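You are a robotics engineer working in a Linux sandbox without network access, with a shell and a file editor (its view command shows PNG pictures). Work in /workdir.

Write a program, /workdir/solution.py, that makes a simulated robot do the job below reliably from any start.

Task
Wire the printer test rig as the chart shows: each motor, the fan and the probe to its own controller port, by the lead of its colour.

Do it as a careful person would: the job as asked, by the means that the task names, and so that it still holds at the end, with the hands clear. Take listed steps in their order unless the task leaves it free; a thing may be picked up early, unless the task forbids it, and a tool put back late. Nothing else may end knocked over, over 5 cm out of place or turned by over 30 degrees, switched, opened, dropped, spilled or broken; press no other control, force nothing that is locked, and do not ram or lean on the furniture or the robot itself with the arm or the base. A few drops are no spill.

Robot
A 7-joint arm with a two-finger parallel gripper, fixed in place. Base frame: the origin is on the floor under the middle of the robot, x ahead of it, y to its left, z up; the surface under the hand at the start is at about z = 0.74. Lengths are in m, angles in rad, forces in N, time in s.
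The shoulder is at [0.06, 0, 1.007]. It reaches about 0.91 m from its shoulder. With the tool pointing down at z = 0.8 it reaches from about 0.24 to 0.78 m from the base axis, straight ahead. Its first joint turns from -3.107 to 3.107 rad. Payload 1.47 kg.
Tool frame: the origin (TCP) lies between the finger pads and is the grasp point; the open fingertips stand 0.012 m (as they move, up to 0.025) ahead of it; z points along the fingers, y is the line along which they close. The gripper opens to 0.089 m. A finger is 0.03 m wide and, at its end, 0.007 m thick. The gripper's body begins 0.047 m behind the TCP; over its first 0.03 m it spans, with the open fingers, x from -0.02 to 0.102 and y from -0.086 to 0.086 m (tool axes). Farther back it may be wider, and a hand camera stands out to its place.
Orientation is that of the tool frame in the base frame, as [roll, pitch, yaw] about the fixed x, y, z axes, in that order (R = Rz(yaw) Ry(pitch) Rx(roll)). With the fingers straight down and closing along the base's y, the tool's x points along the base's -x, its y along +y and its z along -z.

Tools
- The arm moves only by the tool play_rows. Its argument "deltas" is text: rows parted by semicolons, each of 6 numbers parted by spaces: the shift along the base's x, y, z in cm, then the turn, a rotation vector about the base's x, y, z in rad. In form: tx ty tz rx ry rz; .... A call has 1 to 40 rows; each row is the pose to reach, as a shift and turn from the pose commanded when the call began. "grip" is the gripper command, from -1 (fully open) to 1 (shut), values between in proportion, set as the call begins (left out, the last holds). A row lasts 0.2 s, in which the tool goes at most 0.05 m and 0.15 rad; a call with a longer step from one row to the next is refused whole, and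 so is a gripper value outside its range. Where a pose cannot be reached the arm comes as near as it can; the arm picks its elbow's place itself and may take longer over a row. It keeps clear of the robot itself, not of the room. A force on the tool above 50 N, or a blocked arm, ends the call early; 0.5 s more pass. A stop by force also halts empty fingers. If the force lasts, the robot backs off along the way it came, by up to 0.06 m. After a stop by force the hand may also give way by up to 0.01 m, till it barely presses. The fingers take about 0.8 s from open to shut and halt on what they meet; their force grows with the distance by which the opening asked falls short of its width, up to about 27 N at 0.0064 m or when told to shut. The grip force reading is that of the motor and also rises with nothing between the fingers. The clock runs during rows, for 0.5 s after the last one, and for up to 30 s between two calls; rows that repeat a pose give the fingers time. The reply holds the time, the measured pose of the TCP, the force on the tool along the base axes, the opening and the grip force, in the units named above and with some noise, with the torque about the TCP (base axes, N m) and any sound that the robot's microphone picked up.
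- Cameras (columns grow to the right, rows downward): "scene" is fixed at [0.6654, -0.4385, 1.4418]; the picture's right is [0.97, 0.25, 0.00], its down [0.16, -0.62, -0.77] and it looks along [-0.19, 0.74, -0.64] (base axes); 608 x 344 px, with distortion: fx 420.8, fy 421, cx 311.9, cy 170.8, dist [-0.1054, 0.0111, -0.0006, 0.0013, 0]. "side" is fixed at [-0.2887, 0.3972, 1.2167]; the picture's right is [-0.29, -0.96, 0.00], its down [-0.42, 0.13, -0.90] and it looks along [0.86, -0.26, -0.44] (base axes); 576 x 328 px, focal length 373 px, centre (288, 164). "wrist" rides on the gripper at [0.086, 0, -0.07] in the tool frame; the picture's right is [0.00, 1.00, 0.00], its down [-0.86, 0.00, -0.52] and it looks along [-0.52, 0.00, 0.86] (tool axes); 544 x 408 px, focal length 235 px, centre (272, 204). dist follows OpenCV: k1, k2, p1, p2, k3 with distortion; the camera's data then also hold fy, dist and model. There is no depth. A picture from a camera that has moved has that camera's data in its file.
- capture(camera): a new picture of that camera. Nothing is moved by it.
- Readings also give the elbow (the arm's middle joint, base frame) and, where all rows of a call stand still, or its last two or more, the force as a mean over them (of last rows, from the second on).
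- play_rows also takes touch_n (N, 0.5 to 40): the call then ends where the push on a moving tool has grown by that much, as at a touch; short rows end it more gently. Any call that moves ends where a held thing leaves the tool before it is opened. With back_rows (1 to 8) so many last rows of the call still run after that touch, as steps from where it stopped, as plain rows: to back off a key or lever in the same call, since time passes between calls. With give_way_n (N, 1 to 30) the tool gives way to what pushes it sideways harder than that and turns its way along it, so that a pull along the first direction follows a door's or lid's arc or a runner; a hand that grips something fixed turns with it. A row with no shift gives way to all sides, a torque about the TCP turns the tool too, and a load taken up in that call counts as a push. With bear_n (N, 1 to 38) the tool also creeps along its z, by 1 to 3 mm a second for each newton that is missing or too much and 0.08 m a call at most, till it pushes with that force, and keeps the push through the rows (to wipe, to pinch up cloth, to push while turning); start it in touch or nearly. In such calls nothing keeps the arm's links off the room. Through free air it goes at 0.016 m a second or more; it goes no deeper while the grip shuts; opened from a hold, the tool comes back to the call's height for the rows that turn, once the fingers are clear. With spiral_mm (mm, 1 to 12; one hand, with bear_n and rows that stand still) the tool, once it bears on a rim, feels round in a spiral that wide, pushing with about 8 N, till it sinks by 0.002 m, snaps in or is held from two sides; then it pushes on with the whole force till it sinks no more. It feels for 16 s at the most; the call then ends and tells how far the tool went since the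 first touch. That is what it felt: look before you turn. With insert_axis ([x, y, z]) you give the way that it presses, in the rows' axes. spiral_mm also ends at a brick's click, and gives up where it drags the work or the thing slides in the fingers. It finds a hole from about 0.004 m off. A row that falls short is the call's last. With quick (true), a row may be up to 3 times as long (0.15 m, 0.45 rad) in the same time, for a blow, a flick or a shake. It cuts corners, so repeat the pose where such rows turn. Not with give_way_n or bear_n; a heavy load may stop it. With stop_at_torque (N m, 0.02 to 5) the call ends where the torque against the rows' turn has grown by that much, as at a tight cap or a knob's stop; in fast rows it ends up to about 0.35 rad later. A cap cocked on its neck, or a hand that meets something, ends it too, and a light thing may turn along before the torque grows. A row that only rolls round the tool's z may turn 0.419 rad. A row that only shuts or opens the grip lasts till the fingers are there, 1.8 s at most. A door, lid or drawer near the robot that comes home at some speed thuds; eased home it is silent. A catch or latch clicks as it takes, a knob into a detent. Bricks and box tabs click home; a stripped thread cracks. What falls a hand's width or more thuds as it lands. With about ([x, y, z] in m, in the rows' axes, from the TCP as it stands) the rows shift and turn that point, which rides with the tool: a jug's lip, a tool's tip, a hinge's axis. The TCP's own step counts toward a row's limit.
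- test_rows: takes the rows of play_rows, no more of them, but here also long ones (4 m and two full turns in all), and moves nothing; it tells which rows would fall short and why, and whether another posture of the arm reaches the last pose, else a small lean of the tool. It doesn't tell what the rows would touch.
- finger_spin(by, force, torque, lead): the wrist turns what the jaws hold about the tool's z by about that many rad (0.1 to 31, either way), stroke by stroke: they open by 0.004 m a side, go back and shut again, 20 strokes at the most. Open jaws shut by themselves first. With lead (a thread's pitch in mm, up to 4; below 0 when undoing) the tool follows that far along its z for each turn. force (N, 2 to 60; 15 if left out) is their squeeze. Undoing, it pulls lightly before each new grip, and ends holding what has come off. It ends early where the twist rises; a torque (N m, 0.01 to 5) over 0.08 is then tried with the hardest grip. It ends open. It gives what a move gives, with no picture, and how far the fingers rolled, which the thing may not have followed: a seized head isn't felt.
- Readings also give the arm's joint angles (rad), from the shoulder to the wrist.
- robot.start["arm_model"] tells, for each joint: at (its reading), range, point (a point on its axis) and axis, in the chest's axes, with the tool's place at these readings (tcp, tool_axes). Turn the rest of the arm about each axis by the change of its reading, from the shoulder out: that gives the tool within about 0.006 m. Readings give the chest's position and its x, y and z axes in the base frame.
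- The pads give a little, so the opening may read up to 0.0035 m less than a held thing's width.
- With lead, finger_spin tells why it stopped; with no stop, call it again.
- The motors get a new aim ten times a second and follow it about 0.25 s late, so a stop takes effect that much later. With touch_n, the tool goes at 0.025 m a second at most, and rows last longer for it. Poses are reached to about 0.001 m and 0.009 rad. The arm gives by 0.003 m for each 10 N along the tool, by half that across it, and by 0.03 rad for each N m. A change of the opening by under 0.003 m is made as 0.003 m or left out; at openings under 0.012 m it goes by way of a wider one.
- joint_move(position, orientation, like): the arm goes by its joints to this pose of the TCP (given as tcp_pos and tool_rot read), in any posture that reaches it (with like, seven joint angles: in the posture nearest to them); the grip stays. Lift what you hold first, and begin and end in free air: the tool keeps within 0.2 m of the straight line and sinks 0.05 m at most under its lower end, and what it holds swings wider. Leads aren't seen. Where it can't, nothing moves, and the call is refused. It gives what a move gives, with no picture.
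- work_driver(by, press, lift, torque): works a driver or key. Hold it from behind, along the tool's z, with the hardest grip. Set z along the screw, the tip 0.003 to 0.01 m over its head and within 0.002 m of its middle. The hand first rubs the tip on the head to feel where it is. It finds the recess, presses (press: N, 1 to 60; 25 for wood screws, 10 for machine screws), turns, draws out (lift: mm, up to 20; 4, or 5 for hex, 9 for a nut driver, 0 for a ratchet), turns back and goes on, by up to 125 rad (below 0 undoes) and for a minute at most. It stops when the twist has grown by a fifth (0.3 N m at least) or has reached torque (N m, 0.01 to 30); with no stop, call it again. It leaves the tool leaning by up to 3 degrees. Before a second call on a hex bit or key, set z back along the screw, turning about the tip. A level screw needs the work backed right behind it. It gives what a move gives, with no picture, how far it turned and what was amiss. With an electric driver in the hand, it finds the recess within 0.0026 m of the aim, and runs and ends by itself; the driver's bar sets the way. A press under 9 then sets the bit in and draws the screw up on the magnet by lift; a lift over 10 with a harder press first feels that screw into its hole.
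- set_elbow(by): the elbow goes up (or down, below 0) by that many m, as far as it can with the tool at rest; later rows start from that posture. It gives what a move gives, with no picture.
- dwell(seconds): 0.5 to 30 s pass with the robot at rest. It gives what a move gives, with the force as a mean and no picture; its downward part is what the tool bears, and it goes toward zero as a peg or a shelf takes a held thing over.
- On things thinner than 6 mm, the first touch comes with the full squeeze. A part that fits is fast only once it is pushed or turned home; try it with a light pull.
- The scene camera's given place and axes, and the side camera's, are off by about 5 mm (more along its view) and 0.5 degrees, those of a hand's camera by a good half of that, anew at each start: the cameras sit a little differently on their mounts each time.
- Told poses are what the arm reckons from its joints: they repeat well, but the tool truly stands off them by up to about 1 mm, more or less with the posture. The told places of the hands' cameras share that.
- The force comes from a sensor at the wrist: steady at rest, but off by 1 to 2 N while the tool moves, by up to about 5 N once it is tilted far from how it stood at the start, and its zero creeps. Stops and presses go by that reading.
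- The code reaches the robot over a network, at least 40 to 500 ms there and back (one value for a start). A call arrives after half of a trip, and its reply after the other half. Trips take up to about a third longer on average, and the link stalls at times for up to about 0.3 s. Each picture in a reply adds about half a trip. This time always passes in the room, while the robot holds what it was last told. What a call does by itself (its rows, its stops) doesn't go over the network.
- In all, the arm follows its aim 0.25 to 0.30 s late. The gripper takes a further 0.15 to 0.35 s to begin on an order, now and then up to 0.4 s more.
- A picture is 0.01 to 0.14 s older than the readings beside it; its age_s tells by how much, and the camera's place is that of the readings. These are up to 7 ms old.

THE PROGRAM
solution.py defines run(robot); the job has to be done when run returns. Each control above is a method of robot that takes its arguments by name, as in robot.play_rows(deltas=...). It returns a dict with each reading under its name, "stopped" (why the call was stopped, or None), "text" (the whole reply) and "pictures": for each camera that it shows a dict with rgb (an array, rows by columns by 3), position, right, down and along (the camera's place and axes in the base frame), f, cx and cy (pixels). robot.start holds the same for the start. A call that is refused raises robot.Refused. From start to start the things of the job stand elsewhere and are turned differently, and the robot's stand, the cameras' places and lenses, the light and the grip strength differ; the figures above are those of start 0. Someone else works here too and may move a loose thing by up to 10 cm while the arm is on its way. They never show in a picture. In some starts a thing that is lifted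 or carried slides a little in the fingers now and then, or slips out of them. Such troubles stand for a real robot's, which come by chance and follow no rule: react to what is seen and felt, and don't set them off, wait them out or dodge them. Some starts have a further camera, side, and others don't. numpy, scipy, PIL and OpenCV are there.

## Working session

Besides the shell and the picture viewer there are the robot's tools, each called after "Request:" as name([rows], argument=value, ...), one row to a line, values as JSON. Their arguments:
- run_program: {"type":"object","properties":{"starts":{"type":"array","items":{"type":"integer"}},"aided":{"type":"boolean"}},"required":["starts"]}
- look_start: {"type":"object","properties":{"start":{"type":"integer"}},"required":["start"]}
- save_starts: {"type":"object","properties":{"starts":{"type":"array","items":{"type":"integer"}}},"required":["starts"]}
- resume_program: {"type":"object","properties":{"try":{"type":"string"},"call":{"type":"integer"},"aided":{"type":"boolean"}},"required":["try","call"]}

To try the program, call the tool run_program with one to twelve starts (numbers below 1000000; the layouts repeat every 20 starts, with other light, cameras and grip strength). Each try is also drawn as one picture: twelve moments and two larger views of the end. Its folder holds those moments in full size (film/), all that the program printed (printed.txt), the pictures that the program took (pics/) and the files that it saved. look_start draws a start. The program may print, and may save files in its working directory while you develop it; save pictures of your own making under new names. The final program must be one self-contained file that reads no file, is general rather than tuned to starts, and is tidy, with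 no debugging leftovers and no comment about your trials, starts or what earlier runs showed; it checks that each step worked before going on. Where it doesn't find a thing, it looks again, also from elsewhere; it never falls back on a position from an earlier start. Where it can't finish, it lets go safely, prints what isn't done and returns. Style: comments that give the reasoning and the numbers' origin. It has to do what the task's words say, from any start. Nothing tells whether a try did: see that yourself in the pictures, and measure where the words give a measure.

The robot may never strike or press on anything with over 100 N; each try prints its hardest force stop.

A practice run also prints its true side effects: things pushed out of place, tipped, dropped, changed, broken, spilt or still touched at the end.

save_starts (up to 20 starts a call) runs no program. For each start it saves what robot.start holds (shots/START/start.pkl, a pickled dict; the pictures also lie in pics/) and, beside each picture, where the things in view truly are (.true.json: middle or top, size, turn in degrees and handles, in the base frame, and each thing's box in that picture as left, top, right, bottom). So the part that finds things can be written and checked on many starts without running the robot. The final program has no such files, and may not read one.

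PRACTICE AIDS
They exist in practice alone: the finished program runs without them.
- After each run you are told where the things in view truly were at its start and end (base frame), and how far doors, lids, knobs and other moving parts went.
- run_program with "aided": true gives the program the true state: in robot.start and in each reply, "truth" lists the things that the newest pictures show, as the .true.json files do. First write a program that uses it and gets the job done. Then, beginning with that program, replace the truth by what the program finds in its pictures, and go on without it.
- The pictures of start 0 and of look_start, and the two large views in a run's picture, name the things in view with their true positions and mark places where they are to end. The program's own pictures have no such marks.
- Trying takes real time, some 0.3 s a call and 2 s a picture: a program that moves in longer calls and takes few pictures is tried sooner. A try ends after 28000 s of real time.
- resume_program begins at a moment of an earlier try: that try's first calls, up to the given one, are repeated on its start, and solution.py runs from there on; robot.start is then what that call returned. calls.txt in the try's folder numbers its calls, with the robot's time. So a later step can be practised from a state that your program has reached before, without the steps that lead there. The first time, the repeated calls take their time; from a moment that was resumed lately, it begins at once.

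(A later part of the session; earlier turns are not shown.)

```bash
cd /workdir && cat build.sh && wc -l src/*.py && cat src/g_job.py
```

```text
cat src/a_model.py src/b_arm.py src/c_view.py src/d_rig.py src/e_leads.py src/f_find.py src/g_plan.py src/g_job.py > core.py
cat core.py src/y_log.py src/z_dev.py > solution.py
   84 src/a_model.py
  149 src/b_arm.py
   85 src/c_view.py
  147 src/d_rig.py
  116 src/e_leads.py
  120 src/f_find.py
  447 src/g_job.py
   66 src/g_job0.py
  259 src/g_plan.py
    4 src/y_log.py
   21 src/z_collect.py
   27 src/z_dev.py
 1525 total


# ---------------------------------------------------------------------------- the job

CARRY_Z = 0.05          # a carried plug's middle above the bench: it clears the plugged-in ones
MOST_STEPS = 40         # a step lays out one lead; six are needed if nothing goes amiss
# What the opening reads with one 4 mm cable between the pads, which give; two read more.
CABLE_GRIPPED, CABLE_HELD = (0.001, 0.005), (0.0003, 0.005)


def plug_held(shape):
    """What the opening reads with just a plug between the pads; a cable would add 3 mm."""
    return shape.width - 0.002, shape.width + 0.002


def hold_for(lean):
    """The tool in the plug's frame: fingers 5 mm behind the body's front, 1 mm above its foot."""
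    sin, cos = np.sin(lean), np.cos(lean)
    return frame(-0.005 - TIP_Z * sin - FINGER_HALF * cos, 0,
                 -0.005 + TIP_Z * cos + FINGER_HALF * sin) @ hand(lean)


# Points on the hand's hull: the fingertips, the knuckles of the nearly shut gripper, the camera.
HAND_POINTS = np.vstack([corners((-FINGER_HALF, FINGER_HALF), (-0.018, 0.018), (TIP_Z,)),
                         corners((-0.022, 0.022), np.linspace(-0.068, 0.068, 9), (-0.045,)),
                         corners(np.linspace(0.03, 0.104, 5), np.linspace(-0.048, 0.048, 7), (-0.045,))])


class Job:
    def __init__(self, robot):
        self.robot = robot
        self.arm = Arm(robot)
        self.fix = np.eye(4)
        self.mount = inverse(self.arm.pose) @ View(robot.start['pictures']['wrist']).told
        self.rig = None
        self.wired = set()          # sockets whose plug has clicked and is still seen there
        self.entered = set()        # sockets that a plug has gone into, home or not
        self.records = {colour: Record() for colour in CHART}

    # ------------------------------------------------------------------------ looking

    def look(self):
        picture = self.robot.capture(camera='wrist')['pictures']['wrist']
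        return View(picture, self.fix, self.mount, self.arm.opening)

    def look_from(self, spot, lean=0.0):
        return self.look() if self.arm.travel(self.arm.reaching(spot @ hand(lean))) else None

    def search_views(self):
        """The pictures at hand, then new ones from high up, ever farther to both sides."""
        for picture in self.robot.start['pictures'].values():
            yield View(picture)
        x, y = self.robot.start['tcp_pos'][:2]
        for swing in (0.0, 0.6, -0.6, 1.2, -1.2):
            view = self.look_from(frame(z=BENCH_Z + 0.35, yaw=np.arctan2(y, x) + swing) @ frame(0.45))
            if view:
                yield view

    def find_rig(self):
        self.arm.move(frame(z=max(0, BENCH_Z + 0.34 - self.arm.pose[2, 3])) @ self.arm.pose,
                      opening=FULL_OPEN)
        for view in self.search_views():
            score, guess = spot_controller(view)
            if score < 0.6:
                continue
            # Check it from above the height of the chart (0.29 m) before going any lower.
            view = self.look_from(guess @ frame(-0.16, 0, 0.34))
            score, guess = spot_controller(view) if view else (0, None)
            if score > 0.7:
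                return guess
        raise Trouble('the controller is nowhere in sight')

    def measure_rig(self):
        self.rig = self.find_rig()
        self.arm.park_spot = apply(self.rig, (-0.2, 0, 0))
        views = [self.look_from(self.rig @ frame(-0.09, 0, 0.15))]
        for margin in (0.012, 0.005):
            self.rig, self.fix, count, miss = adjust(views, self.rig, self.fix, margin)
        for x, y, z, yaw, lean in ((-0.05, 0, 0.095, 0.5, 0), (-0.06, 0.235, 0.095, 0, 0.35),
                                   (-0.06, 0.19, 0.11, 0, 0), (-0.06, 0, 0.095, 0, 0.45),
                                   (-0.05, 0, 0.095, -0.5, 0), (-0.06, -0.19, 0.11, 0, 0),
                                   (-0.06, -0.235, 0.095, 0, 0.35)):
            view = self.look_from(self.rig @ frame(x, y, z, yaw), lean)
            if view:
                views.append(view)
        for margin in (0.006, 0.003):
            self.rig, self.fix, count, miss = adjust(views, self.rig, self.fix, margin)
        print('marks', count, miss)

    def survey(self, spots):
        """Look at the bench from above these places of it."""
        sights = []
        for x, y in spots:
            # Tipped back by 0.22 rad the camera sees 0.28 m of bench, past the open fingers.
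            poses = [self.rig @ frame(x - 0.04 * k, y * (1 - 0.6 * k), 0.2) @ hand(-0.22)
                     for k in np.linspace(0, 1, 11)]
            pose = next((pose for pose in poses if self.arm.slack(pose) > 0.012), poses[-1])
            if self.arm.travel(pose, opening=FULL_OPEN):
                sights.append(Sight(self.look(), self.rig))
        if not sights:
            raise Trouble('the arm cannot look at the bench')
        return Bench(sights, self.rig, self.arm.shoulder)

    def survey_all(self, shift):
        """Look at the whole bench in three strips, which are moved sideways by shift."""
        side = 0.25 if apply(inverse(self.rig), self.arm.pose[:3, 3])[1] > 0 else -0.25
        return self.survey([(x, y + shift) for x, y in ((-0.09, side), (-0.25, side), (-0.25, 0),
                                                        (-0.09, 0), (-0.09, -side), (-0.25, -side))])

    def seat(self, socket):
        return self.rig @ frame(0, socket_y(socket), SOCKET_Z)

    def open_sockets(self, colour):
        return [socket for socket in SOCKETS if socket[0] == colour and socket not in self.wired]

    def loose_plugs(self, sights, colour, near=None):
        seats = [self.seat(socket) for socket in self.wired if socket[0] == colour]
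        return find_plugs(sights, colour, seats, near)[:2 - len(seats)]

    def close_look(self, plug):
        """The plug as seen from just above; it is followed if it has been moved a little."""
        for _ in range(3):
            poses = (self.arm.reaching(raised(plug.pose, up) @ hand()) for up in (0.075, 0.115))
            pose = next((pose for pose in poses if self.clear_of_rig(pose)), None)
            if pose is None or not self.arm.travel(pose, opening=0.05):
                raise Trouble('the arm cannot look at the plug')
            found = self.loose_plugs([Sight(self.look(), self.rig)], plug.colour, body_middle(plug))
            if not found:
                raise Trouble('the plug is no longer where it was')
            last, plug = plug, min(found, key=lambda other: np.linalg.norm(body_middle(other) - body_middle(plug)))
            if np.linalg.norm(plug.pose[:3, 3] - last.pose[:3, 3]) < 0.008:
                break
        return plug

    # ------------------------------------------------------------------------ holding

    def clear_of_rig(self, pose):
        points = apply(inverse(self.rig) @ pose, HAND_POINTS)
        return not any(((points > solid.min(0)) & (points < solid.max(0))).all(1).any() for solid in rig_solids())

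    def choose_hold(self, socket, places=()):
        """The plainest hold on a plug that suits its socket and these places, and its pose there.

        The hand may lean forward for reach, and a round plug may go in rolled.
        """
        rolls = spaced(0.4, 0.1) if socket[0] in ROUND_HOLE else (0,)
        options = sorted(((lean, roll) for lean in np.arange(0, 0.53, 0.04) for roll in rolls),
                         key=lambda option: option[0] + 0.6 * abs(option[1]))
        for margin in (0.02, 0.006):
            for lean, roll in options:
                hold, seat = hold_for(lean), self.seat(socket) @ frame(roll=roll)
                poses = [place @ hold for place in (*places, seat @ frame(0.003))]
                if all(self.arm.slack(pose) > margin and self.clear_of_rig(pose) for pose in poses):
                    return hold, seat
        raise Trouble('the plug is out of reach')

    def holds(self, openings):
        return openings[0] < self.arm.opening < openings[1]

    def carry(self, target, openings):
        """Move a held thing, but never tug: a seated plug may let go at 5 N."""
        stopped = self.arm.move(target, touch_n=5)
        if not self.holds(openings):
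            raise Trouble('it has slipped out of the fingers')
        if stopped:
            raise Trouble('the lead is caught')

    def let_go(self, opening):
        self.arm.grip(opening)
        self.arm.move(raised(self.arm.pose, 0.05))

    def note(self, *args):
        pass

    # ------------------------------------------------------------------------ laying a lead out

    def relay_path(self, relay):
        """The hand's poses: over the cable, on it, lifted clear, and round a quarter circle down."""
        grip, drop, length = self.rig @ relay.grip, self.rig @ relay.drop, relay.length
        spots = [raised(grip, 0.03), grip]
        if length:
            top = length + 0.07     # the plugs then hang 0.05 m over the bench
            # The lead is lifted well inside the bench's edge, in case it slips.
            inward = frame(max(EDGE_X + 0.09 - relay.grip[0, 3], 0), 0, top)
            spots += [self.rig @ inward @ relay.grip, drop @ frame(length, 0, top)]
            spots += [drop @ frame(length * (1 - np.sin(angle)), 0, 0.01 + length * np.cos(angle))
                      for angle in (0.3, 0.8, 1.2, np.pi / 2)]
        else:
            spots += [raised(grip, 0.015), raised(drop, 0.015)]
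        paths = [[self.arm.reaching(spot @ frame(z=TIP_Z, yaw=relay.turn + flip) @ hand())
                  for spot in spots] for flip in (0, np.pi)]
        for path in sorted(paths, key=self.arm.winding):
            if all(map(self.clear_of_rig, path)) and self.arm.prepare(path):
                return path
        raise Trouble('no posture lifts the lead')

    def pinch(self, over, grip):
        """Shut the fingers on a cable. They have to be down on the bench: its middle is 2 mm up."""
        arm, (slope_x, slope_y) = self.arm, abs(grip[2, :2])
        for opening in (0.018, 0.032):
            arm.move(over, opening=opening, rest=3)
            # The aim is under the bench's level, for a bend that droops beyond its edge.
            arm.move(raised(grip, -0.007), touch_n=3)
            lowest_corner = slope_x * FINGER_HALF + slope_y * (opening / 2 + FINGER_THICK)
            print('  land', opening, round(arm.pose[2, 3] - grip[2, 3], 4), round(lowest_corner, 4))
            # Any higher, a finger stands on the cable, and wider fingers may pass it.
            if arm.pose[2, 3] - grip[2, 3] < lowest_corner + 0.0024:
                break
        # Tipped fingers lift off the bench as they shut, unless the arm's give keeps them down.
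        arm.nudge(np.array([0, 0, -0.001 - min(slope_y * opening / 2, 0.003)]))
        arm.grip(0)
        print('  cable', round(arm.pose[2, 3] - grip[2, 3], 4), arm.opening, arm.force)
        if not self.holds(CABLE_GRIPPED):
            raise Trouble('the fingers did not get the cable alone')
        arm.move(raised(arm.pose, 0.008))

    def lay_out(self, relay):
        """Take a lead by its cable out from among the others, and lay it on top of them."""
        over, grip, *way = self.relay_path(relay)
        self.arm.move(raised(over, 0.04), opening=0.018)
        try:
            self.pinch(over, grip)
            for pose in way:
                self.carry(pose, CABLE_HELD)
            print('  laid', self.arm.opening)
        except Trouble:
            if self.holds(CABLE_HELD):
                self.arm.move(over, touch_n=8)
            raise
        finally:
            self.let_go(0.022)

    # ------------------------------------------------------------------------ plugging in

    def pick(self, plug, hold):
        """Shut the fingers on a plug's sides; returns the hold that they have got.

        If the opening is not the body's width, a cable beside it is caught too and the fingers
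        pass over its 4 mm, or the cable holds the plug rolled up on an edge and they roll along.
        """
        arm, shape = self.arm, SHAPE[plug.colour]
        for roll, rise in ((0, 0), (0, 0.0045), (0.5, 0.004), (-0.5, 0.004)):
            # On an edge the body's middle is 3.5 mm higher than when it lies flat.
            grasp = raised(plug.pose, 0.007 * abs(roll)) @ frame(roll=roll) @ raised(hold, rise)
            opening = shape.width + 2 * GAP + 0.004 * abs(roll)
            if rise:
                arm.grip(opening)
                arm.move(arm.pose @ frame(z=-0.025))
            arm.move(grasp @ frame(z=-0.025), opening=opening, rest=2)
            stopped = arm.move(grasp, touch_n=4)
            short = (inverse(arm.pose) @ grasp)[2, 3]
            if rise + short > 0.007:
                raise Trouble('the fingers landed on something %.4f' % short)
            if stopped:
                arm.move(raised(arm.pose, 0.001))
            arm.grip(0)
            print('  grip', roll, rise, bool(stopped), round(short, 4), arm.opening)
            if self.holds(plug_held(shape)):
                return raised(hold, rise + (inverse(arm.pose) @ grasp)[2, 3])
            if arm.opening < 0.008:
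                break
        raise Trouble('the fingers did not get the plug alone')

    def depth(self, seat, hold):
        """How far the front of the held plug's body is past the socket's face."""
        return (inverse(seat) @ self.arm.pose @ inverse(hold))[0, 3]

    def push(self, seat, hold, zero, most):
        """Push along the socket's axis in small steps, till a click or a force of most.

        The arm gives about 0.5 mm per newton, and not straight back, so each step also
        takes away the side load, which would wedge the plug.
        """
        arm, axes, clicks = self.arm, seat[:3, :3], self.arm.clicks
        log = []
        for _ in range(20):
            along, *across = axes.T @ (arm.force - zero)
            log.append('%.1f:%.0f,%.0f,%.0f' % (1000 * self.depth(seat, hold), along, *across))
            # 3 mm past its seat the plug is sliding in the fingers.
            if arm.clicks > clicks or -along > most or self.depth(seat, hold) > 0.003:
                break
            if arm.nudge(axes @ (np.clip((44 + along) / 6000, 0.0015, 0.003), *np.multiply(across, 0.0002))):
                break
        log.append('/' * (arm.clicks > clicks))
        for _ in range(4):
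            if np.linalg.norm(arm.force - zero) < 4:
                break
            arm.nudge(0.0003 * (arm.force - zero))
        print('  push', arm.clicks > clicks, ' '.join(log))

    def insert(self, socket, seat, hold):
        """Feel the held plug into its socket and push it; says if it clicked home."""
        arm, shape = self.arm, SHAPE[socket[0]]
        before = seat @ frame(-shape.nose - 0.007) @ hold
        self.carry(before, plug_held(shape))
        arm.settle(before)
        self.note('before', hold)
        zero, clicks = arm.force, arm.clicks
        arm.move(seat @ frame(-shape.nose + 0.005) @ hold, touch_n=3)
        touched = self.depth(seat, hold)
        self.entered.add(socket)
        arm.move(arm.pose, rest=2, bear_n=12, spiral_mm=4, insert_axis=[float(value) for value in seat[:3, 0]])
        print('  touch %.1f -> %.1f' % (1000 * touched, 1000 * self.depth(seat, hold)), arm.clicks > clicks, str(arm.state['stopped'])[17:60])
        if arm.clicks == clicks:
            if self.depth(seat, hold) < min(touched + 0.0018, -shape.nose + 0.004):
                self.note('failed', hold)
                raise Trouble('the plug does not find its socket')
            self.push(seat, hold, zero, 38)     # fits take up to 35 N
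        return arm.clicks > clicks

    def put_back(self, shape, hold):
        """Lay a plug that is still held on the bench, clear of the sockets."""
        here = inverse(self.rig) @ self.arm.pose @ inverse(hold)
        x, y, z = here[:3, 3]
        self.arm.move(self.rig @ frame(min(x, -shape.nose - 0.012) - x) @ here @ hold, touch_n=35)
        self.arm.move(self.rig @ frame(min(x, -0.06), y, 0.0065, yaw_of(here)) @ hold, touch_n=4)

    def press_home(self, socket):
        """Press on the back of a plug that is part way in; if that fails, take it out again.

        The pads hold about 32 N by friction, which is too little for the tightest fits.
        """
        arm, shape = self.arm, SHAPE[socket[0]]
        hold, seat = self.choose_hold(socket)
        behind = frame(0.005 - shape.length) @ hold
        start = seat @ frame(-shape.nose) @ behind
        if not arm.prepare([raised(start, 0.04), start, seat @ hold]):
            raise Trouble('no posture reaches the socket')
        arm.move(raised(start, 0.04), opening=shape.width + 2 * GAP, rest=3)
        self.note('short', hold)
        try:
            arm.move(start, touch_n=4)
            arm.grip(0.008)     # just wider than the sleeve
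            zero, clicks = arm.force, arm.clicks
            arm.move(seat @ behind, touch_n=3)
            print('  behind', arm.opening, round(1000 * self.depth(seat, behind), 1))
            # A plug that went in askew may click only as the push is eased off.
            for _ in range(2):
                self.push(seat, behind, zero, 43)
                if arm.clicks > clicks:
                    self.wired.add(socket)
                    return
            self.note('failed', hold)
            arm.grip(shape.width + 2 * GAP)
            arm.move(seat @ frame(-0.003) @ hold, touch_n=6)
            arm.grip(0)
            self.put_back(shape, hold)
            raise Trouble('the plug does not click home')
        finally:
            self.let_go(shape.width + 2 * GAP)

    def plug_in(self, plug, socket):
        plug, shape = self.close_look(plug), SHAPE[plug.colour]
        # The plug is first drawn back, out from under any cable that lies over its nose.
        drawn = plug.pose @ frame(-shape.nose - 0.004, 0, 0.005)
        lifted = raised(drawn, CARRY_Z - 0.011)
        hold, seat = self.choose_hold(socket, (plug.pose, lifted))
        above = raised(seat @ frame(-shape.nose - 0.014), CARRY_Z - SOCKET_Z)
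        if not self.arm.prepare([pose @ hold for pose in (lifted, plug.pose, lifted, above, seat)]):
            raise Trouble('no posture carries the plug to its socket')
        self.arm.move(lifted @ hold)
        try:
            hold = self.pick(plug, hold)
            for pose in (drawn, lifted, above):
                self.carry(pose @ hold, plug_held(shape))
            clicked = self.insert(socket, seat, hold)
        except Trouble:
            if self.holds(plug_held(shape)):
                self.put_back(shape, hold)
            raise
        finally:
            self.let_go(shape.width + 2 * GAP)
        if clicked:
            self.wired.add(socket)
        else:
            self.press_home(socket)

    # ------------------------------------------------------------------------ the whole

    def wire_laid(self, relay):
        """Plug in what is loose of a lead that has just been laid out."""
        x, y, _ = apply(relay.drop, (relay.length, 0, 0))
        while self.open_sockets(relay.colour):
            bench, sockets = self.survey([(min(x, -0.09), y)]), self.open_sockets(relay.colour)
            plugs = self.loose_plugs(bench.sights, relay.colour)
            print('  plugs', [(bench.place(plug)[0].round(3), round(np.degrees(bench.place(plug)[1])), bool(bench.hampered(plug))) for plug in plugs])
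            if len(plugs) < len(sockets):
                raise Trouble('a plug is not to be seen')
            plug, socket = bench.wiring(plugs, sockets)
            # If laying it out anew has not helped three times, the fingers may as well try.
            if bench.hampered(plug) and len(self.records[relay.colour].poor_drops) < 3:
                raise Trouble('a plug does not lie free')
            print('WIRE', socket[1])
            self.plug_in(plug, socket)

    def work_on(self, relay):
        record = self.records[relay.colour]
        try:
            self.lay_out(relay)
        except Trouble:
            record.missed_grips.append(relay.grip[:2, 3])
            raise
        if not relay.length:
            record.drags += 1
            return
        try:
            self.wire_laid(relay)
        except Trouble:
            record.poor_drops.append(relay.drop[:2, 3])
            raise

    def step(self, shift):
        """Look at everything and do the next thing; says if all is wired and seen to be so."""
        bench = self.survey_all(shift)
        # A plug in its socket fills 0.8 or more of the place, an empty socket 0.1 or less.
        fills = {socket: seat_fill(bench.sights, socket[0], self.seat(socket)) for socket in SOCKETS}
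        print('SURVEY', self.count, round(self.arm.state['time']), 'call', self.robot.count, ' '.join('%s%.1f' % ('*' * (s in self.wired), f) for s, f in fills.items()))
        self.entered = {socket for socket in self.entered if fills[socket] > 0.4}
        self.wired &= self.entered
        if len(self.wired) == len(SOCKETS):
            return True
        if self.entered - self.wired:
            print('PRESS', self.entered - self.wired)
            self.press_home(min(self.entered - self.wired))
            return False
        courses = bench.courses({colour: self.loose_plugs(bench.sights, colour)
                                 for colour in CHART if self.open_sockets(colour)})
        if not courses:
            raise Trouble('no loose lead is in sight')
        relays = [bench.relay(colour, course, self.open_sockets(colour), self.records[colour])
                  for colour, course in courses.items()]
        relay = min(relays, key=lambda relay: relay.cost)
        print('  costs', {r.colour[:3]: round(float(r.cost), 2) for r in relays})
        print('LAY', relay.colour, 'drag' if not relay.length else 'bend' if len(self.open_sockets(relay.colour)) == 2 else 'end', round(np.degrees(relay.turn)) % 180, relay.grip[:2, 3], round(np.degrees(yaw_of(relay.grip))), '->', relay.drop[:2, 3], round(np.degrees(yaw_of(relay.drop))), round(relay.length, 3))
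        self.work_on(relay)
        return False

    def wire_all(self):
        shifts = cycle((0.0, 0.04, -0.04))
        shift = next(shifts)
        for self.count in range(MOST_STEPS):
            try:
                if self.step(shift):
                    return
            except Trouble as trouble:
                print('TROUBLE', trouble)
                shift = next(shifts)    # what was misjudged may look clearer from elsewhere
```

```bash
cd /workdir && cat src/a_model.py src/b_arm.py src/c_view.py
```

```text
"""Wire the printer test rig: six leads, each from its device to its controller port."""
from collections import namedtuple
from itertools import cycle

import cv2
import numpy as np
from scipy.optimize import least_squares
from scipy.spatial.transform import Rotation

# ---------------------------------------------------------------------------- the things
# Lengths are in m. Those of the rig and the plugs are measured in rectified close-ups.
# Rig frame: origin on the bench under the middle of the controller's front, x into the
# sockets, y to the left, z up. All seven fronts lie in the plane x = 0.

# The chart, line by line: lead -> (name, y of its controller port, y of its device).
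CHART = {'red': ('X', 0.085, 0.310), 'green': ('Y', 0.051, 0.235), 'blue': ('Z', 0.017, 0.160),
         'yellow': ('E', -0.017, -0.160), 'black': ('FAN', -0.051, -0.235),
         'white': ('PROBE', -0.085, -0.310)}
# How the labels' colour bars look (sRGB); matching is blind to gain and offset.
BAR = {'red': (175, 35, 35), 'green': (45, 135, 65), 'blue': (45, 75, 175),
       'yellow': (215, 175, 40), 'black': (35, 35, 35), 'white': (225, 225, 220)}
ROUND_HOLE = {'black': 0.0061, 'white': 0.0041}     # diameters; the others are oblong
SOCKETS = [(colour, end) for colour in CHART for end in ('port', 'device')]
SOCKET_Z, FRONT_LABEL_Z, RIG_TOP, TOP_LABEL_X = 0.026, 0.0108, 0.0424, 0.0147
BENCH_Z = 0.74                                      # as told; refined by sight and touch

# Tool frame: where the nearly shut fingers end, and how wide and thick they are there.
TIP_Z, FINGER_HALF, FINGER_THICK, FULL_OPEN = 0.025, 0.015, 0.007, 0.089
GAP = 0.0035            # between each open finger and the plug


def socket_y(socket):
    colour, end = socket
    return CHART[colour][1 if end == 'port' else 2]


class Trouble(Exception):
    """A step did not work; the text says what was seen or felt."""


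# ---------------------------------------------------------------------------- geometry

def frame(x=0.0, y=0.0, z=0.0, yaw=0.0, pitch=0.0, roll=0.0):
    """A pose as a 4 x 4 matrix. Positive pitch dips the x axis."""
    pose = np.eye(4)
    pose[:3, :3] = Rotation.from_euler('xyz', [roll, pitch, yaw]).as_matrix()
    pose[:3, 3] = x, y, z
    return pose


def apply(pose, points):
    return np.asarray(points, float) @ pose[:3, :3].T + pose[:3, 3]


def inverse(pose):
    return np.linalg.inv(pose)


def raised(pose, by):
    return frame(z=by) @ pose


def wrap(angle):
    return (angle + np.pi) % (2 * np.pi) - np.pi


def yaw_of(pose):
    """The heading of a pose's x axis, from its y axis, so that pitch does not enter."""
    return np.arctan2(-pose[0, 1], pose[1, 1])


def turn_between(a, b):
    return Rotation.from_matrix(b[:3, :3] @ a[:3, :3].T).as_rotvec()


def hand(lean=0.0):
    """The tool with fingers down and camera behind; lean tips the fingers forward."""
    return frame(pitch=np.pi - lean)


def corners(xs, ys, zs):
    return np.array([(x, y, z) for x in xs for y in ys for z in zs], float)


# ---------------------------------------------------------------------------- the arm

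class Arm:
    """Moves by poses in the base frame and keeps the latest readings."""

    def __init__(self, robot):
        self.robot = robot
        self.state = robot.start
        self.clicks = 0
        model = robot.start['arm_model']
        joints = np.array(model['point'])
        self.shoulder = joints[1] + robot.start['chest position']
        # Joint 6 lies wrist_back behind the TCP and wrist_side off the tool's axis.
        along = np.array(model['tool_axes'][2])
        to_wrist = joints[5] - model['tcp']
        self.wrist_back = -to_wrist @ along
        self.wrist_side = np.linalg.norm(to_wrist + self.wrist_back * along)
        self.stretch = (np.linalg.norm(joints[3] - joints[1])
                        + np.linalg.norm(joints[5] - joints[3]))
        self.park_spot = self.pose[:3, 3].copy()

    @property
    def pose(self):
        roll, pitch, yaw = self.state['tool_rot']
        return frame(*self.state['tcp_pos'], yaw, pitch, roll)

    @property
    def opening(self):
        return self.state['gripper_width']

    @property
    def force(self):
        return np.array(self.state['wrist_force'], float)

    def slack(self, pose):
        """How much farther out the wrist could go at this pose of the tool."""
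        along = pose[:3, 2]
        wrist = pose[:3, 3] - self.wrist_back * along - self.shoulder
        ahead = wrist @ along
        aside = np.linalg.norm(wrist - ahead * along) - self.wrist_side
        return self.stretch - np.hypot(ahead, aside)

    def twist(self, pose):
        """The hand's heading against the direction in which the arm reaches out."""
        x, y = pose[:2, 3] - self.shoulder[:2]
        return wrap(yaw_of(pose) - np.arctan2(y, x))

    def winding(self, path):
        """How far joint 7 gets from the middle of its range along a path; its limit is near pi."""
        turns = np.unwrap([wrap(self.twist(pose) - np.pi) for pose in path])
        return abs(turns - 2 * np.pi * np.round(turns.mean() / (2 * np.pi))).max()

    def reaching(self, pose):
        """The pose tipped outward about the fingertips, as far as the arm's reach asks for."""
        tips = apply(pose, (0, 0, TIP_Z))
        x, y = tips[:2] - self.shoulder[:2]
        outward = frame(*tips, np.arctan2(y, x))
        for lean in np.arange(0, 0.6, 0.04):
            tipped = outward @ frame(pitch=-lean) @ inverse(outward) @ pose
            if self.slack(tipped) > 0.012:
                break
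        return tipped

    def _row(self, target, share=1.0):
        here = self.pose
        row = np.r_[100 * (target[:3, 3] - here[:3, 3]), turn_between(here, target)] * share
        return ' '.join('%.5f' % value for value in row)

    def move(self, target, stride=0.04, rest=1, opening=None, **options):
        """Go straight to a pose, by at most stride a row; returns why it stopped, if it did."""
        here = self.pose
        steps = max(np.linalg.norm(target[:3, 3] - here[:3, 3]) / stride,
                    np.linalg.norm(turn_between(here, target)) / 0.12)
        steps = int(np.clip(np.ceil(steps), 1, 40 - rest))
        rows = [self._row(target, min(1.0, k / steps)) for k in range(1, steps + rest + 1)]
        if opening is not None:
            options['grip'] = float(np.clip(1 - 2 * opening / FULL_OPEN, -1, 1))
        return self._play(rows, **options)

    def nudge(self, shift):
        """Shift the arm's aim; under load that is not where the tool is."""
        return self._play(['%.5f %.5f %.5f 0 0 0' % tuple(100 * shift)] * 2)

    def _play(self, rows, **options):
        self.state = self.robot.play_rows(deltas='; '.join(rows), **options)
        self.clicks += 'snap' in str(self.state.get('heard'))
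        return self.state['stopped']

    def grip(self, opening):
        """Set the fingers; five rows cover their delay and their travel."""
        self.move(self.pose, rest=4, opening=opening)

    def settle(self, target, within=0.0003):
        """A move ends up to 1 mm off its aim, so make up for what the readings show."""
        for _ in range(3):
            if np.linalg.norm(target[:3, 3] - self.pose[:3, 3]) < within:
                break
            self.move(target)

    def can_follow(self, path):
        reply = self.robot.test_rows(deltas='; '.join(self._row(pose) for pose in path))
        return 'would fall short' not in reply

    def change_posture(self, side):
        """Take a plain posture, elbow up, from which the hand turns left (1) or right (-1).

        Joint 7 meets its two limits just where the hand points away from the shoulder, so
        to get from one side of that heading to the other it has to go the long way round.
        """
        x, y = self.park_spot[:2] - self.shoulder[:2]
        bearing = np.arctan2(y, x)
        # 0.36 m out and 0.33 m up: joint_move's 0.2 m of play stays short of the chart.
        spot = apply(frame(*self.shoulder[:2], BENCH_Z + 0.33, bearing), (0.36, 0, 0))
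        wound = np.sign(self.state['joint angles'][6])
        self.move(raised(self.pose, 0.06))
        self.move(frame(*spot, bearing + wound * max(abs(self.twist(self.pose)), 1.0)) @ hand())
        try:
            self.state = self.robot.joint_move(
                position=[float(value) for value in spot],
                orientation=[np.pi, 0.0, float(wrap(bearing + side + np.pi))],
                like=[float(bearing), -0.3, 0.0, 2.0, 0.0, 1.45, side * (np.pi - 1.0)])
        except self.robot.Refused:
            for twist in (wound * 2.4, side * 2.4, side * 1.0):
                self.move(frame(*spot, bearing + twist) @ hand())

    def prepare(self, path):
        """Bring the arm into a posture from which it can follow the path; says if it can."""
        if min(self.slack(pose) for pose in path) < 0:
            return False
        if self.can_follow(path):
            return True
        twists = [self.twist(pose) for pose in path]
        side = 1 if min(twists) + max(twists) > 0 else -1
        for attempt in (side, -side):
            self.change_posture(attempt)
            if self.can_follow(path):
                return True
        return False

    def travel(self, target, **options):
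        """Go to a pose in free air, in whichever posture reaches it; says if it got there."""
        if not self.prepare([target]):
            return False
        stopped = self.move(target, **options)
        if stopped:
            raise Trouble('stopped in free air: %s' % stopped)
        return True


# ---------------------------------------------------------------------------- pictures

class View:
    """One picture and its camera. `fix` corrects the told place of the camera."""

    def __init__(self, picture, fix=None, mount=None, opening=None):
        self.rgb = np.ascontiguousarray(picture['rgb'])
        self.told = np.eye(4)
        axes = np.column_stack([picture['right'], picture['down'], picture['along']])
        self.told[:3, :3] = Rotation.from_matrix(axes).as_matrix()
        self.told[:3, 3] = picture['position']
        self.focal = np.array([picture['f'], picture.get('fy') or picture['f']])
        # The told centre counts from the picture's corner, arrays from the first pixel's middle.
        self.centre = np.array([picture['cx'], picture['cy']]) - 0.5
        self.dist = picture.get('dist')
        self.fix = np.eye(4) if fix is None else fix
        self.tool = None if mount is None else self.told @ inverse(mount)
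        self.opening = opening

    @property
    def pose(self):
        return self.told @ self.fix

    def project(self, points):
        """Pixel positions; points behind the camera land far outside the picture."""
        local = apply(inverse(self.pose), points)
        flat = np.clip(local[..., :2] / np.maximum(local[..., 2:], 1e-3), -20, 20)
        if self.dist is not None:
            # The radial terms suffice for a first fix; they hold out to about 45 degrees.
            square = np.minimum((flat ** 2).sum(-1, keepdims=True), 1.0)
            flat = flat * (1 + self.dist[0] * square + self.dist[1] * square ** 2)
        return self.centre + self.focal * flat

    def hit(self, pixels, z):
        """Where the rays through these pixels meet the level z (for the wrist camera)."""
        flat = (np.asarray(pixels, float) - self.centre) / self.focal
        rays = np.concatenate([flat, np.ones_like(flat[..., :1])], -1) @ self.pose[:3, :3].T
        reach = (z - self.pose[2, 3]) / np.minimum(rays[..., 2:], -1e-3)
        return self.pose[:3, 3] + rays * reach

    def sample(self, image, points, outside=0.0):
        """An image of this view, read at a 2-D array of points in space."""
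        pixels = self.project(points).astype(np.float32)
        return cv2.remap(image, pixels, None, cv2.INTER_LINEAR,
                         borderMode=cv2.BORDER_CONSTANT, borderValue=(outside,) * 4)

    def cover(self, solids, grow=0):
        """The mask of convex solids, each given by its corners."""
        mask = np.zeros(self.rgb.shape[:2], np.uint8)
        for solid in solids:
            hull = cv2.convexHull(np.round(16 * self.project(solid)).astype(np.int32))
            cv2.fillConvexPoly(mask, hull, 1, shift=4)
        if grow:
            mask = cv2.dilate(mask, np.ones((2 * grow + 1,) * 2, np.uint8))
        return mask > 0

    def gripper_mask(self):
        """What the gripper hides: per side the finger, its carrier and its links; the body."""
        if self.tool is None:
            return np.zeros(self.rgb.shape[:2], bool)
        inner = self.opening / 2
        # The tips swing back along an arc as the fingers open, by 13 mm in all.
        tip = TIP_Z - 0.013 * (max(self.opening - 0.015, 0) / 0.074) ** 2
        outlines = ([(0, 0), (0.007, 0), (0, 0.05), (0.010, 0.05)],
                    [(0, 0.018), (0.012, 0.018), (0, 0.045), (0.015, 0.045)],
                    [(0, 0.043), (0.021, 0.043), (0, 0.085), (0.05, 0.085)])
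        solids = [apply(self.tool, [(x, side * (inner + out), tip - back)
                                    for x in (-half, half) for out, back in outline])
                  for side in (1, -1) for outline, half in zip(outlines, (0.016, 0.016, 0.02))]
        mask = self.cover(solids, grow=2)
        mask[int(0.89 * len(mask)):] = True
        return mask


def grid(pose, xs, ys):
    """Points of a pose's x-y plane: columns go along x, rows along y."""
    x, y = np.meshgrid(xs, ys)
    return apply(pose, np.stack([x, y, np.zeros_like(x)], -1))


def spaced(half, step):
    count = int(round(half / step))
    return np.arange(-count, count + 1) * step
```

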